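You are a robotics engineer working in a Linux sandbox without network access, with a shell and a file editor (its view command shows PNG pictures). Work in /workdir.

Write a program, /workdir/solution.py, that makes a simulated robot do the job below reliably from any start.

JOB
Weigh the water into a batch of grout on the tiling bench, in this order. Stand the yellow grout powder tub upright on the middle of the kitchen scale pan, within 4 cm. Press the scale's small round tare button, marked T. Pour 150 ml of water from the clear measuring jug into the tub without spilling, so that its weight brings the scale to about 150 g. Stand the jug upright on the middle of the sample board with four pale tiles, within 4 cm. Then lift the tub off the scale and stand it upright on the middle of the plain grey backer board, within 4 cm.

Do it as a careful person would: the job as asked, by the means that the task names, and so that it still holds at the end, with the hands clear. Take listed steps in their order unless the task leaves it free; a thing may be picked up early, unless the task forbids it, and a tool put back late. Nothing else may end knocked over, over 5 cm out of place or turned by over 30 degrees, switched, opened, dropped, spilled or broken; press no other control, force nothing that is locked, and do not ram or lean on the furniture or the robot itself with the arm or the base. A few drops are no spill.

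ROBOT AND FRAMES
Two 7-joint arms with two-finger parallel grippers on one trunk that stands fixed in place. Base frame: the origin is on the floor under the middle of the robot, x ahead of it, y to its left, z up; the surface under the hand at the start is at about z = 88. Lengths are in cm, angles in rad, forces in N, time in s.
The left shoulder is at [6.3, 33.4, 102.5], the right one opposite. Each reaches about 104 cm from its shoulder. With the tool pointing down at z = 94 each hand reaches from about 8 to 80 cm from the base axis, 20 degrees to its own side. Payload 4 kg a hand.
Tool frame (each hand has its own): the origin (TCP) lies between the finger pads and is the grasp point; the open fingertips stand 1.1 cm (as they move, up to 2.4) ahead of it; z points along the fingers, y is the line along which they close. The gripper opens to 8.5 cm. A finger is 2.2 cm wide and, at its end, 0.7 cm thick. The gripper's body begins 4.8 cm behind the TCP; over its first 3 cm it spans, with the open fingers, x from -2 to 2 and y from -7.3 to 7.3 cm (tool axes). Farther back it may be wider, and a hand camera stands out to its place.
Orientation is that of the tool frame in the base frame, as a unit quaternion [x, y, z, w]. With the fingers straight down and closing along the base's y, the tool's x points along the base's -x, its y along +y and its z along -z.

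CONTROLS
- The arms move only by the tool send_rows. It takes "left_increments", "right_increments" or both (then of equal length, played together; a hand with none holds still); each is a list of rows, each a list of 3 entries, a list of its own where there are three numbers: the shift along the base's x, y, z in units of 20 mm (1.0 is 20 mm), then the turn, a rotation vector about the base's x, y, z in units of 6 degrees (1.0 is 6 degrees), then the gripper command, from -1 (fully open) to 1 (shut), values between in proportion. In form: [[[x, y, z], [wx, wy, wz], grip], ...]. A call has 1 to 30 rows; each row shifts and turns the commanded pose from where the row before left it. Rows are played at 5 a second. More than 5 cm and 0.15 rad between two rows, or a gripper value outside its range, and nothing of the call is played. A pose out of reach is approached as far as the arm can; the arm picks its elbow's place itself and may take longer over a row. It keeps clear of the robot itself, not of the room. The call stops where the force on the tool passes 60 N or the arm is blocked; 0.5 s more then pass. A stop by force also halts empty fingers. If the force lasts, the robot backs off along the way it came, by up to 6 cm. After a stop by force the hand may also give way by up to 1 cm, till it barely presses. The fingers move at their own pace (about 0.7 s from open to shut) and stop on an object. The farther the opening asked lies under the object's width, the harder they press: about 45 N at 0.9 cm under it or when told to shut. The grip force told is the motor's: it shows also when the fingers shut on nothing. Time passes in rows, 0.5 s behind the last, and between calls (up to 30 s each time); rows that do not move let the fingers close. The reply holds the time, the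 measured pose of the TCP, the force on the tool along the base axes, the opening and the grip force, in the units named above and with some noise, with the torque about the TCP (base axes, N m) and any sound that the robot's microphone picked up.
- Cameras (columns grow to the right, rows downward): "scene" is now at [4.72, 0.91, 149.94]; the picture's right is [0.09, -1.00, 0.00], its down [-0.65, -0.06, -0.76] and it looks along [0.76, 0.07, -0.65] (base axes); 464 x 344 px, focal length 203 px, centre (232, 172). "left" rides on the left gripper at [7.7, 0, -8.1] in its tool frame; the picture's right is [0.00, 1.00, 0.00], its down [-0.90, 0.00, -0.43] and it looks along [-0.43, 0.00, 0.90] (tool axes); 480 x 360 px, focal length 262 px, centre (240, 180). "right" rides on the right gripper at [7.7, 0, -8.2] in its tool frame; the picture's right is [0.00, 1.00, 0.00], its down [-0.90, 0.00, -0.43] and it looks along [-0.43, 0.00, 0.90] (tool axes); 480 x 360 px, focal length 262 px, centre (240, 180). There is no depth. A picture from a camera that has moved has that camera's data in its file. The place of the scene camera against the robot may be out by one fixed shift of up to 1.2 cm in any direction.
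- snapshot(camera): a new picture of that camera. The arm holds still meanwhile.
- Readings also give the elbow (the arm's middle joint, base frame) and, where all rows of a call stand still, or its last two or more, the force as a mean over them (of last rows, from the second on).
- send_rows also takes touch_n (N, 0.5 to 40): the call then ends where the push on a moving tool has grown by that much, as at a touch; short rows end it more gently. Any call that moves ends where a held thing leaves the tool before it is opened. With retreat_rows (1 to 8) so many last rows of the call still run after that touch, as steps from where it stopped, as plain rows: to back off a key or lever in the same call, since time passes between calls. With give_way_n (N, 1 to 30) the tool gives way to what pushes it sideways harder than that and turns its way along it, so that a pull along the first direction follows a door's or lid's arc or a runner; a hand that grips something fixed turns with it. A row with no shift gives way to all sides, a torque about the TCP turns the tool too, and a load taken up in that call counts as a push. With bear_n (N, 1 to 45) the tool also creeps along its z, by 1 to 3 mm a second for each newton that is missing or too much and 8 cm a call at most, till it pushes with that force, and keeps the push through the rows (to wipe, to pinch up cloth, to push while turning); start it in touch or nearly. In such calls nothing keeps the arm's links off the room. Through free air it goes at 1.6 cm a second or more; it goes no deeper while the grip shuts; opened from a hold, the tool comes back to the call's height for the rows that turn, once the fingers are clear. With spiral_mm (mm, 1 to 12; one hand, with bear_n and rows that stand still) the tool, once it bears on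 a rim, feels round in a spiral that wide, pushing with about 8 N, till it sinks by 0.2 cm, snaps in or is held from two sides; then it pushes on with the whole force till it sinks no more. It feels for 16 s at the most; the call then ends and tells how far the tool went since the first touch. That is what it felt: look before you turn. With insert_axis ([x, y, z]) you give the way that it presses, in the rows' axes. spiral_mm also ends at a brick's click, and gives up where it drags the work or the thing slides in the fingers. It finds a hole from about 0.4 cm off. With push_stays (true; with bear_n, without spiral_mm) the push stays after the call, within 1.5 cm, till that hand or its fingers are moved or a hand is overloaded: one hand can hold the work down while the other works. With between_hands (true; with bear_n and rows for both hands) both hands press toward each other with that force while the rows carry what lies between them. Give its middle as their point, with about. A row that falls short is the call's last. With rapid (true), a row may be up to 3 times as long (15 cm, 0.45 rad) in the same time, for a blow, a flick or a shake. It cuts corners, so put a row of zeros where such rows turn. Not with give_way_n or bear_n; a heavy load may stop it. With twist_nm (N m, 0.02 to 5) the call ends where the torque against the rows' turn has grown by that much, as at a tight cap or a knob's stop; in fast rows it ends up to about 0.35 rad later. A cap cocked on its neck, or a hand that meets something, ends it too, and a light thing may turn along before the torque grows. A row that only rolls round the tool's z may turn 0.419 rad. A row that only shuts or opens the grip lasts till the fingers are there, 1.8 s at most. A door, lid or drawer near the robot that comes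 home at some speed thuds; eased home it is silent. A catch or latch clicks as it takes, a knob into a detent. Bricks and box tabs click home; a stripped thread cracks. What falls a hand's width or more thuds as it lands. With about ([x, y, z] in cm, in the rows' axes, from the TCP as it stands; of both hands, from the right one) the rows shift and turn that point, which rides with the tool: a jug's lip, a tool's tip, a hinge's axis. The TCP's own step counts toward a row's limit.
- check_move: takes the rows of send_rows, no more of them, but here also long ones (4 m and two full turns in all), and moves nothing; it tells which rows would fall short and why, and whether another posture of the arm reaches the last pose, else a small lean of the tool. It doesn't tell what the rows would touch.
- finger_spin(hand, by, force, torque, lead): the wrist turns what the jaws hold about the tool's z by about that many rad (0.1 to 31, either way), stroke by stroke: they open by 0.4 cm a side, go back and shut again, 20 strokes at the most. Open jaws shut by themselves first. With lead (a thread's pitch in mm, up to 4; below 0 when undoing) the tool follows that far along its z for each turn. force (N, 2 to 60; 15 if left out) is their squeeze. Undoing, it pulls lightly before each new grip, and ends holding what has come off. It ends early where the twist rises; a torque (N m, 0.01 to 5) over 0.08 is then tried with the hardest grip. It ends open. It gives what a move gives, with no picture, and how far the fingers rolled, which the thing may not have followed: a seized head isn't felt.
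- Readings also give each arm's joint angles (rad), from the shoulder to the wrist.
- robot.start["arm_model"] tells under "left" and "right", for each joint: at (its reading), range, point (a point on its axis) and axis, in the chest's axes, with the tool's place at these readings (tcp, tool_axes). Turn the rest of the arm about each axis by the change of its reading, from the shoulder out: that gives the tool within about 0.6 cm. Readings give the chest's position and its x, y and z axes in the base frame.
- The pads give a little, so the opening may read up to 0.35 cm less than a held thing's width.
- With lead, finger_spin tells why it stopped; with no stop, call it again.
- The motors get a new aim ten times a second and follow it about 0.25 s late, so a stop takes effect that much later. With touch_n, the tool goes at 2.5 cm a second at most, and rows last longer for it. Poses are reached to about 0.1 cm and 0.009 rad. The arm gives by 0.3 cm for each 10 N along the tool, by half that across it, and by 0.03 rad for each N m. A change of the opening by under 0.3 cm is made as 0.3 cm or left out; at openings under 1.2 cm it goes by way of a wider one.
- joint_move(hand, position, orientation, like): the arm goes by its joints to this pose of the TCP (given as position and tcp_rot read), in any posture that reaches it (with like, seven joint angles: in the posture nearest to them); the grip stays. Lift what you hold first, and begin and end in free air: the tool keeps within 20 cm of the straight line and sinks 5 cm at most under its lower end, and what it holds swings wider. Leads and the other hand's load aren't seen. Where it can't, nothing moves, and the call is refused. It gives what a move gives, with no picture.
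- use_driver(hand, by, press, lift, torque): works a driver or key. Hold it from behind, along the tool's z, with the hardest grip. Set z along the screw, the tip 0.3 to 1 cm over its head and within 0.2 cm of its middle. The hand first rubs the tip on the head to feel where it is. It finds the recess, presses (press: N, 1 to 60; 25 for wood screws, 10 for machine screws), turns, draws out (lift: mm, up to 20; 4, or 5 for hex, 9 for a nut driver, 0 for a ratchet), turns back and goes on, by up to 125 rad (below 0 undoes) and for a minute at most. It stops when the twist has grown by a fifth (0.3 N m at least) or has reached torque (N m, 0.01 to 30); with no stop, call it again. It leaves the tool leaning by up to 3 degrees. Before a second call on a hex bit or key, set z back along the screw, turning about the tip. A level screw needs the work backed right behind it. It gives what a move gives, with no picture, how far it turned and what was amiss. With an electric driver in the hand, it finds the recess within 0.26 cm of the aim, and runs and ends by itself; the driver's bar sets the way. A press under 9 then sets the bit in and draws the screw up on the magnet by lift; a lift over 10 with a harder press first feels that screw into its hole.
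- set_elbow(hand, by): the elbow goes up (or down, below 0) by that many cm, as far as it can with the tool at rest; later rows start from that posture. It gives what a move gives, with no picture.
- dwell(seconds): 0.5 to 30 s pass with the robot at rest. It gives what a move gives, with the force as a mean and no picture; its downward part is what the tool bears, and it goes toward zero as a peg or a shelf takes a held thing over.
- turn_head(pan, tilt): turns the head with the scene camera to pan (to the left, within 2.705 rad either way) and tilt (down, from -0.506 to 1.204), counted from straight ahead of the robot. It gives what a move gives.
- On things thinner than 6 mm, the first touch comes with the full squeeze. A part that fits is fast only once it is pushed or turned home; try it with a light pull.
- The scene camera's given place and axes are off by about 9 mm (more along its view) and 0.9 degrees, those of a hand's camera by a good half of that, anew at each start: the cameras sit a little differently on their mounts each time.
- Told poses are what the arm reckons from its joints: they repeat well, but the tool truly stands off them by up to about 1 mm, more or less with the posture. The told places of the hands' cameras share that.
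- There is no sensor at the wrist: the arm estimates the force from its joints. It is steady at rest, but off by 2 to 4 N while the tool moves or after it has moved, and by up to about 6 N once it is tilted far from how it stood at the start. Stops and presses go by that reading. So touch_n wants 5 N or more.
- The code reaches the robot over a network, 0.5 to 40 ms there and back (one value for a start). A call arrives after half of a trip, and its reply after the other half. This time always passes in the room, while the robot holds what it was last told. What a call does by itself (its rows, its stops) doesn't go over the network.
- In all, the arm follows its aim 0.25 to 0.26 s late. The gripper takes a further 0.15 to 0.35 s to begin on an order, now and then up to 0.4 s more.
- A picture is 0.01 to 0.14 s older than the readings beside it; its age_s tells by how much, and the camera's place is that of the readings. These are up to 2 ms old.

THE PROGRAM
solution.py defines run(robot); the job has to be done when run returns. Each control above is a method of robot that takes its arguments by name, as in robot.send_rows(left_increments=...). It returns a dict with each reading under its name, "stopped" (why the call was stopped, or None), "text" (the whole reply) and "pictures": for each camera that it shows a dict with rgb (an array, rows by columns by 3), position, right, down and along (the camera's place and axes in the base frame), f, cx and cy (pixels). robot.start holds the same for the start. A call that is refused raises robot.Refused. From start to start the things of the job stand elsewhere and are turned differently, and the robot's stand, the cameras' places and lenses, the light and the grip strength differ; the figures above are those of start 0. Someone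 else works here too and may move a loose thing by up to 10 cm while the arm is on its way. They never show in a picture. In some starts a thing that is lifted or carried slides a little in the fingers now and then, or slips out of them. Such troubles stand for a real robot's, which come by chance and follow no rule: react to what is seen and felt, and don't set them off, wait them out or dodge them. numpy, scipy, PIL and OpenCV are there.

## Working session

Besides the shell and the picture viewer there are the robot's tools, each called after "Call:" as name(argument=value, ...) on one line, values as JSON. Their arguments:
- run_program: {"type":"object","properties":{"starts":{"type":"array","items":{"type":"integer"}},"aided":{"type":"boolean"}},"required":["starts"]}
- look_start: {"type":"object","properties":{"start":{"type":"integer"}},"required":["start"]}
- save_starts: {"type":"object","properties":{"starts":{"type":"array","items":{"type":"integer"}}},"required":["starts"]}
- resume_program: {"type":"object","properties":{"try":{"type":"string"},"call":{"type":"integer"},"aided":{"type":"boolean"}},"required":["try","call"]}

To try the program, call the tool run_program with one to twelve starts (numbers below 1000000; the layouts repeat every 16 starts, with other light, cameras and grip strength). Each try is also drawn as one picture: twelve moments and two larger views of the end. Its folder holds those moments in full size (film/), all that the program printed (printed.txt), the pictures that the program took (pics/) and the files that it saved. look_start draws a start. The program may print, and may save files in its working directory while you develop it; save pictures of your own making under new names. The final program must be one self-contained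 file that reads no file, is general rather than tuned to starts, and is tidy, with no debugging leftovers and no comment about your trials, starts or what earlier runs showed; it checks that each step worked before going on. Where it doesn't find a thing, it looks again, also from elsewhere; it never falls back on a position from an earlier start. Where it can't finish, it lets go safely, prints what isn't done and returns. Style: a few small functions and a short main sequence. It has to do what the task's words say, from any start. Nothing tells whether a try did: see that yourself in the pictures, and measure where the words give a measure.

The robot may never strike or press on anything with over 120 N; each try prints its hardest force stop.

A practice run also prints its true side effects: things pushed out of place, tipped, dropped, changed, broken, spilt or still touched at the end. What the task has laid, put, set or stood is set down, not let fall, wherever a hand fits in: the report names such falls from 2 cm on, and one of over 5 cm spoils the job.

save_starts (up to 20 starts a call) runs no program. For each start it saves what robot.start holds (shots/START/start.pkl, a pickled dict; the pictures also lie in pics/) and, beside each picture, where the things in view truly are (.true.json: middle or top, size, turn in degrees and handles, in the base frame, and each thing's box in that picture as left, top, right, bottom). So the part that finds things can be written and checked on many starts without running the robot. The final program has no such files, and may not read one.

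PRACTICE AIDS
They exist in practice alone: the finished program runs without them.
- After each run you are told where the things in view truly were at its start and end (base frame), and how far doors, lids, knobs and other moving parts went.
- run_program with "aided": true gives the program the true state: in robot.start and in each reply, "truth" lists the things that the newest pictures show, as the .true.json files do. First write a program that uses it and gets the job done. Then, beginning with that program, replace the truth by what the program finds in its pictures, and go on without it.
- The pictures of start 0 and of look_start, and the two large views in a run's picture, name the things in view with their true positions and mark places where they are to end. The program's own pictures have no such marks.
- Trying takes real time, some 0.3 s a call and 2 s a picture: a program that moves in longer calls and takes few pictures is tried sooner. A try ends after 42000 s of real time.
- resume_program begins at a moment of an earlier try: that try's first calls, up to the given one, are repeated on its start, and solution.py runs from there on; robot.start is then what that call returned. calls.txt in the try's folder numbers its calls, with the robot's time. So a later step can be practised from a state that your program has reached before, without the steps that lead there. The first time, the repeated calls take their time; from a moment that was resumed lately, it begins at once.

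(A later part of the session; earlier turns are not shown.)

```bash
cd /workdir && ls -la . src dev runs | head -100
```

```text
.:
total 80
drwxr-xr-x  9 agent agent  4096 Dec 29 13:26 .
drwxr-xr-x 22 root  root   4096 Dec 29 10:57 ..
-rwxr-xr-x  1 agent agent   110 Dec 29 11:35 build.sh
drwxr-xr-x  2 agent agent  4096 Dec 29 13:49 dev
drwxr-xr-x  2 agent agent  4096 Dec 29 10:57 pics
drwxr-xr-x 27 agent agent  4096 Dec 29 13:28 runs
drwxr-xr-x 18 agent agent  4096 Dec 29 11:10 shots
-rw-r--r--  1 agent agent 36624 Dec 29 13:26 solution.py
drwxr-xr-x  2 agent agent  4096 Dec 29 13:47 src
drwxr-xr-x  2 agent agent  4096 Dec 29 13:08 src_v1
drwxr-xr-x  3 agent agent  4096 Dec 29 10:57 start0

dev:
total 12448
drwxr-xr-x 2 agent agent    4096 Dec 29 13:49 .
drwxr-xr-x 9 agent agent    4096 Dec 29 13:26 ..
-rw-r--r-- 1 agent agent    1730 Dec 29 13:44 data.py
-rw-r--r-- 1 agent agent    1284 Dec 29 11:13 e1.py
-rw-r--r-- 1 agent agent    1023 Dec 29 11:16 e2.py
-rw-r--r-- 1 agent agent    1808 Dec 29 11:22 e3.py
-rw-r--r-- 1 agent agent     718 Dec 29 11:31 e4.py
-rw-r--r-- 1 agent agent    4386 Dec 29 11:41 e5.py
-rw-r--r-- 1 agent agent    3515 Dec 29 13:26 e6.py
-rw-r--r-- 1 agent agent     511 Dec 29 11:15 g1.py
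-rw-r--r-- 1 agent agent    1066 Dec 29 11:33 g2.py
-rw-r--r-- 1 agent agent     759 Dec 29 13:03 g3.py
-rw-r--r-- 1 agent agent     844 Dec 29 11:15 geo.py
-rw-r--r-- 1 agent agent     581 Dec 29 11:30 k1.py
-rw-r--r-- 1 agent agent    2027 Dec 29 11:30 kin.py
-rw-r--r-- 1 agent agent    2602 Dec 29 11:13 lib0.py
-rw-r--r-- 1 agent agent     497 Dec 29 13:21 log.py
-rw-r--r-- 1 agent agent 2888167 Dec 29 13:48 m.png
-rw-r--r-- 1 agent agent     568 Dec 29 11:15 mont.py
-rw-r--r-- 1 agent agent    2738 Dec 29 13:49 mount.pkl
-rw-r--r-- 1 agent agent    1522 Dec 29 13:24 off.py
-rw-r--r-- 1 agent agent     678 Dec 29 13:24 p1.py
-rw-r--r-- 1 agent agent    1041 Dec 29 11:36 p2.py
-rw-r--r-- 1 agent agent    1648 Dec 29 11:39 p3.py
-rw-r--r-- 1 agent agent    1277 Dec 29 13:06 p4.py
-rw-r--r-- 1 agent agent 2331119 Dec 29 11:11 scene0.png
-rw-r--r-- 1 agent agent 2547791 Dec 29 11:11 scene1.png
-rw-r--r-- 1 agent agent 2461516 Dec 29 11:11 scene2.png
-rw-r--r-- 1 agent agent 2381380 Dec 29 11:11 scene3.png
-rw-r--r-- 1 agent agent     933 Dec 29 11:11 tab.py
-rw-r--r-- 1 agent agent    1232 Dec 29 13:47 v0.py
-rw-r--r-- 1 agent agent     558 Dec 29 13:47 v1.py
-rw-r--r-- 1 agent agent     993 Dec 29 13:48 v2.py
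-rw-r--r-- 1 agent agent     784 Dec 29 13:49 v3.py

runs:
total 108
drwxr-xr-x 27 agent agent 4096 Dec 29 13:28 .
drwxr-xr-x  9 agent agent 4096 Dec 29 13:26 ..
drwxr-xr-x  4 agent agent 4096 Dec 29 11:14 002_start13
drwxr-xr-x  4 agent agent 4096 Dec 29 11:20 003_start9
drwxr-xr-x  4 agent agent 4096 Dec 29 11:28 004_start9
drwxr-xr-x  4 agent agent 4096 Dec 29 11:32 005_start3
drwxr-xr-x  4 agent agent 4096 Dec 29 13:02 006_start13
drwxr-xr-x  4 agent agent 4096 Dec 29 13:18 007_start0
drwxr-xr-x  4 agent agent 4096 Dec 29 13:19 007_start1
drwxr-xr-x  4 agent agent 4096 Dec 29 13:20 007_start2
drwxr-xr-x  4 agent agent 4096 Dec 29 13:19 007_start4
drwxr-xr-x  4 agent agent 4096 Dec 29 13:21 007_start5
drwxr-xr-x  4 agent agent 4096 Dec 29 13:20 007_start6
drwxr-xr-x  4 agent agent 4096 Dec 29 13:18 007_start7
drwxr-xr-x  4 agent agent 4096 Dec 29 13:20 007_start8
drwxr-xr-x  4 agent agent 4096 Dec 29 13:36 008_start10
drwxr-xr-x  4 agent agent 4096 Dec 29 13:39 008_start101
drwxr-xr-x  4 agent agent 4096 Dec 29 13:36 008_start11
drwxr-xr-x  4 agent agent 4096 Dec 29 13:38 008_start12
drwxr-xr-x  4 agent agent 4096 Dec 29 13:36 008_start14
drwxr-xr-x  4 agent agent 4096 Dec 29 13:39 008_start15
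drwxr-xr-x  4 agent agent 4096 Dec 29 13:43 008_start204
drwxr-xr-x  4 agent agent 4096 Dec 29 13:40 008_start29
drwxr-xr-x  4 agent agent 4096 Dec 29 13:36 008_start3
drwxr-xr-x  4 agent agent 4096 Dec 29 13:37 008_start318
drwxr-xr-x  4 agent agent 4096 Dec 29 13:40 008_start6
drwxr-xr-x  4 agent agent 4096 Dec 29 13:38 008_start9

src:
total 60
drwxr-xr-x 2 agent agent  4096 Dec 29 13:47 .
drwxr-xr-x 9 agent agent  4096 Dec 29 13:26 ..
-rw-r--r-- 1 agent agent  2692 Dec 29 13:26 00_head.py
-rw-r--r-- 1 agent agent 11509 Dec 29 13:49 10_vision.py
-rw-r--r-- 1 agent agent 17569 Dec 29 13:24 20_plan.py
-rw-r--r-- 1 agent agent  4705 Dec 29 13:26 30_bot.py
-rw-r--r-- 1 agent agent  8143 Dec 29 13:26 40_steps.py
```

```bash
cd /workdir && cat src/00_head.py src/10_vision.py
```

```text
"""Weigh 150 g of water into the grout tub. Lengths are in cm, yaw and pitch in degrees."""
from types import SimpleNamespace

import cv2
import numpy as np
from scipy.optimize import minimize
from scipy.spatial.transform import Rotation

BENCH, CARRY = 88.0, 93.2
TOPS = {"scale": 89.8, "tiles": 90.0, "backer": 89.2}
OUTLINES = {"scale": ((-12.8, 9.2), (-8.5, 8.5)), "tiles": ((-16, 16), (-11, 11)), "backer": ((-15, 15), (-11, 11))}
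BUTTON_TOP = 90.1
SHELF_UNDER, SHELF_TOP = 117.3, 119.5
TUB_HEIGHT, TUB_RIM, TUB_FOOT = 12.0, 5.85, 4.6
JUG_HEIGHT, JUG_RIM, JUG_FOOT, JUG_LIP, JUG_BAR = 14.5, 5.7, 4.5, 7.3, 9.4
DISPLAY_AT, BUTTON_AT = (-10.4, 0.2), (-10.4, -5.5)  # from the middle of the pan
ABOVE_FOOT = {"tub": (0, 0, 0), "jug": (JUG_LIP, 0, JUG_HEIGHT)}  # the points that the keys of a plan move
WATER = 150
HANDS = {"left": 1, "right": -1}


class Trouble(Exception):
    """A step could not be done."""


def turned(yaw, pitch=0.0):
    """Rotation matrices for a yaw about z after a pitch about y; takes arrays too."""
    angles = np.stack(np.broadcast_arrays(yaw, pitch), -1)
    matrices = Rotation.from_euler("ZY", angles.reshape(-1, 2), degrees=True).as_matrix()
    return matrices.reshape(*angles.shape[:-1], 3, 3)


def tool_frame(yaw, lean, flipped=False):
    """The tool leaning from straight down toward a yaw, with its camera on top unless flipped."""
    sign = np.where(flipped, -1.0, 1.0)
    return turned(yaw, -np.asarray(lean)) * np.stack([sign, -sign, -np.ones_like(sign)], -1)[..., None, :]


def vector(*parts):
    return np.stack(np.broadcast_arrays(*parts), -1).astype(float)


def rotate(R, v):
    return (R @ np.asarray(v, float)[..., None])[..., 0]


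def placed(pose, points, z=0.0):
    """Points given in the axes of a thing at pose (x, y, yaw), in the base frame."""
    points = np.asarray(points, float)
    if points.shape[-1] == 2:
        points = vector(points[..., 0], points[..., 1], 0)
    return points @ turned(pose[2]).T + [pose[0], pose[1], z]


def wrapped(angle, period=360):
    return (angle + period / 2) % period - period / 2


def bearing(v):
    return np.degrees(np.arctan2(v[1], v[0]))


def apart(a, b):
    return np.hypot(a[0] - b[0], a[1] - b[1])


def floor_at(seen, places):
    """The height at which the tub or the jug stands at places."""
    places = np.asarray(places)
    height = np.full(places.shape[:-1], BENCH)
    for name in TOPS.keys() & seen.keys():
        x, y = np.moveaxis((places[..., :2] - seen[name][:2]) @ turned(seen[name][2])[:2, :2], -1, 0)
        (x0, x1), (y0, y1) = OUTLINES[name]
        height = np.where((x0 < x) & (x < x1) & (y0 < y) & (y < y1), TOPS[name], height)
    return height


# ---------------------------------------------------------------- seeing
# A model is a list of (kind of edge, weight, polyline) in a thing's own axes, for an eye at given places.
# "line" is any edge or streak; the other kinds are colours, which lie to the left of their polyline.

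def stroke(*corners, parts=8):
    corners = np.stack(np.broadcast_arrays(*corners)).astype(float)
    points = [np.linspace(a, b, parts, endpoint=False) for a, b in zip(corners, corners[1:])]
    return np.moveaxis(np.concatenate([*points, corners[-1:]]), 0, -2)


def oblong(xs, ys, z, parts=8):
    return stroke(*[(xs[i], ys[j], z) for i, j in ((0, 0), (1, 0), (1, 1), (0, 1), (0, 0))], parts=parts)


def arc(radius, first, last, z, parts=24):
    angle = np.radians(np.linspace(first, last, parts + 1, axis=-1))
    return vector(radius * np.cos(angle), radius * np.sin(angle), z)


def cup_outline(eye, foot, rim, height):
    """The outline of a tapered cup: the far part of its rim, the near part of its foot and its two sides."""
    toward = bearing(eye.T)
    half = np.degrees(np.arccos(np.minimum((foot + (rim - foot) * eye[:, 2] / height) / np.hypot(*eye.T[:2]), 1)))
    top, bottom = arc(rim, toward + half, toward + 360 - half, height), arc(foot, toward - half, toward + half, 0, 8)
    open_view = (half > 0)[:, None]
    sides = [(bottom[:, -1], top[:, 0]), (top[:, -1], bottom[:, 0])]
    return top, bottom, *(stroke(a, np.where(open_view, b, a)) for a, b in sides)


def tub_model(eye):
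    return [("yellow", 1, line) for line in cup_outline(eye, TUB_FOOT, TUB_RIM, TUB_HEIGHT)]


def jug_body(eye):
    outline = cup_outline(eye, JUG_FOOT, JUG_RIM, JUG_HEIGHT)
    return [("line", 1, line) for line in (arc(JUG_RIM, 0, 360, JUG_HEIGHT), *outline[1:])]


HANDLE = np.array([[-5.8, 0, 13], [-6.8, 0, 13], [-7.8, 0, 13], [-8.6, 0, 12.7], [-9.2, 0, 12.1], [-9.4, 0, 11.2],
                   *([-9.4, 0, z] for z in (10, 8.5, 7, 5.8, 4.6, 3.4))])
SPOUT = np.array([[5.4, -3.1, 14.5], [6.9, -0.9, 14.5], [7.3, 0, 14.5], [6.9, 0.9, 14.5], [5.4, 3.1, 14.5]])


def jug_model(eye):
    along = np.gradient(HANDLE, axis=0)
    along /= np.linalg.norm(along, axis=1, keepdims=True)
    thick = np.cross(along, [0, 1, 0])
    across = np.cross(eye[:, None] - HANDLE, along)
    edge = 0.55 * np.tanh((across * thick).sum(-1, keepdims=True)) * thick + 1.1 * np.tanh(across[..., 1:2]) * [0, 1, 0]
    rim = np.vstack([arc(JUG_RIM, 42, 318, JUG_HEIGHT, 30), SPOUT, arc(JUG_RIM, 42, 42, JUG_HEIGHT, 0)])
    return [("line", 1, rim), *jug_body(eye)[1:], ("line", 1.5, HANDLE + edge), ("line", 1.5, HANDLE - edge)]


def scale_model(eye):
    (x, y), z = DISPLAY_AT, TOPS["scale"]
    return [("green", 5, oblong((x - 1.3, x + 1.3), (y - 3.15, y + 3.15), z, 4)),
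            ("line", 5, arc(0.92, 0, 360, BUTTON_TOP, 10) + [*BUTTON_AT, 0]), ("line", 1, oblong(*OUTLINES["scale"], z))]


def tiles_model(eye):
    z = TOPS["tiles"]
    return [("pale", 1, oblong((-15.1, 15.1), (-10.1, 10.1), z)),
            ("line", 1, stroke((-14, 0, z), (14, 0, z))), ("line", 1, stroke((0, -9, z), (0, 9, z)))]


def backer_model(eye):
    z = TOPS["backer"]
    return [("pale", 1, oblong(*OUTLINES["backer"], z)),
            ("no line", 0.5, stroke((-12, 0, z), (12, 0, z))), ("no line", 0.5, stroke((0, -8, z), (0, 8, z)))]


def cutter_model(eye):
    return [("red", 1, stroke((9.3, 0, 89.5), (-9.3, 0, 89), (-9.3, -22, 88.5)))]


def shelf_model(eye):
    return [("blue", 1, stroke((17.5, -4, 135), (17.5, -4, SHELF_TOP), (2.5, -4, SHELF_TOP), (2.5, -30, SHELF_TOP)))]


class View:
    """A picture with its camera, and the edges in it."""

    def __init__(self, picture):
        self.eye = np.array(picture["position"], float)
        self.axes = np.array([picture[axis] for axis in ("right", "down", "along")], float)
        self.f, self.centre = picture["f"], picture["cx"] - 0.5 + 1j * (picture["cy"] - 0.5)
        self.rgb = np.asarray(picture["rgb"], np.float32)
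        r, g, b = np.log(np.moveaxis(self.rgb, -1, 0) + 12)
        self.tones = {"yellow": (np.minimum(r, g) - b) / 0.45, "pale": b / 0.35, "green": (g - np.maximum(r, b)) / 0.06,
                      "red": (r - g) / 0.5, "blue": (b - r) / 0.35, "line": (r + g + 2 * b) / 4}
        self.clear, self.fields = np.ones(r.shape, np.float32), {}

    def pixels(self, points):
        """Where points lie in the picture, as complex numbers, and how far ahead."""
        x, y, depth = np.moveaxis((points - self.eye) @ self.axes.T, -1, 0)
        return self.centre + self.f * (x + 1j * y) / np.maximum(depth, 0.1), depth

    def sample(self, image, pixels):
        return cv2.remap(image, pixels.real.astype(np.float32), pixels.imag.astype(np.float32), cv2.INTER_LINEAR)

    def hide(self, points):
        """Leave out the part of the picture that a convex body covers."""
        pixels, depth = self.pixels(points)
        if depth.min() > 1:
            cv2.fillConvexPoly(self.clear, cv2.convexHull(vector(pixels.real, pixels.imag).astype(np.int32)), 0)

    def edges(self, kind, blur):
        """The edges' strength and direction as complex numbers; for lines the angle is doubled."""
        blur = 1.5 ** max(0, round(np.log(blur) / np.log(1.5)))
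        if (kind, blur) not in self.fields:
            tone = cv2.GaussianBlur(self.tones[kind], (0, 0), 0.9 if kind == "line" else blur)
            slope = np.gradient(tone, axis=1) + 1j * np.gradient(tone, axis=0)
            if kind == "line":
                slope = slope ** 2 / (abs(slope) ** 2 + (1.5 * np.median(abs(slope))) ** 2)
                slope = cv2.GaussianBlur(slope.real, (0, 0), blur) + 1j * cv2.GaussianBlur(slope.imag, (0, 0), blur)
            slope = slope * (1 + 0.7 * blur if kind == "line" else 2.5 * blur)
            slope /= np.sqrt(1 + abs(slope) ** 2)
            self.fields[kind, blur] = np.dstack([slope.real, slope.imag]).astype(np.float32)
        return self.fields[kind, blur]

    def match(self, model, p, R, slack):
        """How well a model fits at many poses, give or take slack cm, and what share of it is in sight."""
        fit = sight = total = 1e-6
        for kind, weight, line in model(rotate(np.swapaxes(R, 1, 2), self.eye - p)):
            pixels, depth = self.pixels(p[:, None] + line @ np.swapaxes(R, 1, 2))
            middle, step = (pixels[:, 1:] + pixels[:, :-1]) / 2, np.diff(pixels)
            length = weight * np.minimum(abs(step) * abs(depth[:, 1:]) / self.f, np.linalg.norm(np.diff(line, axis=-2), axis=-1))
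            shown = length * self.sample(self.clear, middle)
            field = self.edges(kind.split()[-1], 0.6 * slack * self.f / max(8, np.median(depth)))
            left = -1j * step / (abs(step) + 1e-9)
            value = (self.sample(field, middle) @ [1, 1j] * left.conj() ** (2 if "line" in kind else 1)).real
            fit = fit + (shown * (0.6 - 2 * abs(value) if kind == "no line" else value)).sum(1)
            sight, total = sight + shown.sum(1), total + length.sum(1)
        return fit / sight, sight / total


def lattice(*axes):
    return np.stack(np.meshgrid(*axes, indexing="ij"), -1).reshape(-1, len(axes)).astype(float)


def climb(rate, start, steps, slack):
    """Refine parameters on ever finer grids; rate(parameters, slack) rates many at once."""
    for part in (0.5, 0.5, 0.25, 0.25, 0.12, 0.06):
        trials = start + part * lattice(*[(-step, 0, step) if step else (0,) for step in steps])
        rates = rate(trials, max(0.12, part * slack))
        start = trials[np.argmax(rates)]
    return start, rates.max()


# For each thing: its model, the yaws to try, the step of the search in cm and the least fit that counts.
LOOKS = {"tub": (tub_model, [0], 2, 0.5), "scale": (scale_model, range(-40, 41, 10), 1, 0.4),
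         "tiles": (tiles_model, range(0, 180, 10), 2.5, 0.5), "backer": (backer_model, range(0, 180, 10), 2.5, 0.45),
         "jug": (jug_model, range(0, 360, 12), 1, 0.25),
         "cutter": (cutter_model, [0], 2.5, 0.5), "shelf": (shelf_model, [0], 2.5, 0.5)}


def locate(view, name, seen):
    """The pose (x, y, yaw) at which a thing fits the picture best, near where it was if that is known."""
    model, yaws, step, least = LOOKS[name]
    old = seen.get(name)

    def match(poses, slack, model=model):
        z = floor_at(seen, poses) if name in ABOVE_FOOT else 0
        return view.match(model, vector(*poses.T[:2], z), turned(poses[:, 2]), slack)

    def rate(poses, slack, model=model):
        fit, sight = match(poses, slack, model)
        return fit * np.sqrt(sight) - (0 if old is None else 0.004 * apart(poses.T, old))

    if old is None:
        xs, ys = np.arange(28, 96, step), np.arange(-62, 62, step)
    else:
        xs, ys = (middle + np.arange(-12, 12.1, step) for middle in old[:2])
    if name == "jug":
        rates = rate(lattice(xs, ys, [0]), step, jug_body).reshape(1, len(xs), len(ys))
    else:
        rates = np.array([rate(lattice(xs, ys, [yaw]), step).reshape(len(xs), len(ys)) for yaw in yaws])
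    best = rates.max(0).astype(np.float32)
    peaks = np.where(best == cv2.dilate(best, np.ones((3, 3))), best, -1)
    starts = [] if old is None else [old]
    for i, j in zip(*np.unravel_index(np.argsort(-peaks, None)[:5], peaks.shape)):
        trials = lattice(xs[i] + np.array([-0.4, 0, 0.4]) * step, ys[j] + np.array([-0.4, 0, 0.4]) * step, yaws)
        starts.append(trials[np.argmax(rate(trials, 0.6 * step))])
    pose, _ = max((climb(rate, start, (step, step, 10 * (len(yaws) > 1)), step) for start in starts), key=lambda each: each[1])
    fit, sight = match(pose[None], 0.2)
    return pose, fit[0], sight[0]


def hide_robot(view, bot, camera):
    """Leave the arms and the camera's own fingers out of a picture."""
    for hand in HANDS.keys() - {camera}:
        balls = bot.balls(hand)
        discs = balls[:, None, :3] + balls[:, None, 3:] * (arc(1.05, 0, 360, 0, 12) @ view.axes)
        for disc in (*discs, *np.concatenate([discs[:6], discs[1:7]], 1), np.vstack([discs[6], discs[12]])):
            view.hide(disc)
    if camera in HANDS:
        (p, R), half = bot.pose(camera), bot.last[camera + "_opening"] / 2
        tip = 2.6 - 1.3 * (half / 4.25) ** 3
        for side in (1, -1):
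            finger = lattice((-1.3, 1.4), (half - 0.25, half + 1.7), (tip - 5, tip))
            link = np.vstack([lattice((-1.4, 2), (half - 0.2, half + 2.6), [tip - 4.6]), lattice((-1.4, 2), (0.5, 7.5), [-7.5])])
            for part in (finger, link):
                view.hide(p + (part * [1, side, 1]) @ R.T)


def hide_tub(view, foot):
    view.hide(foot + np.vstack([arc(TUB_FOOT + 0.4, 0, 360, 0), arc(TUB_RIM + 0.5, 0, 360, TUB_HEIGHT + 0.3)]))


def open_fingers_model(eye):
    """The pale edges of the finger pads and the pads' inner faces, in the tool frame."""
    strip = stroke((1.1, 4.37, -2.3), (1.1, 4.37, 1.1), (1.1, 4.87, 1.1), (1.1, 4.87, -2.3), (1.1, 4.37, -2.3), parts=6)
    face = stroke((1.1, 4.27, 1.1), (-1.1, 4.27, 1.1), (-1.1, 4.27, -2.3), parts=6)
    return [("line", 1, line * [1, side, 1]) for line in (strip, face) for side in (1, -1)]


def mount_error(views):
    """How far a hand's camera sits off its told place, in the tool frame, from views with tool poses."""
    def rate(errors, slack):
        return sum(view.match(open_fingers_model, p - errors @ R.T, R[None], slack / 2)[0] for view, p, R in views)

    trials = lattice(*[np.arange(-1, 1.1, 0.2)] * 3)
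    return climb(rate, trials[np.argmax(rate(trials, 0.3))], (0.2, 0.2, 0.2), 0.2)[0]
```

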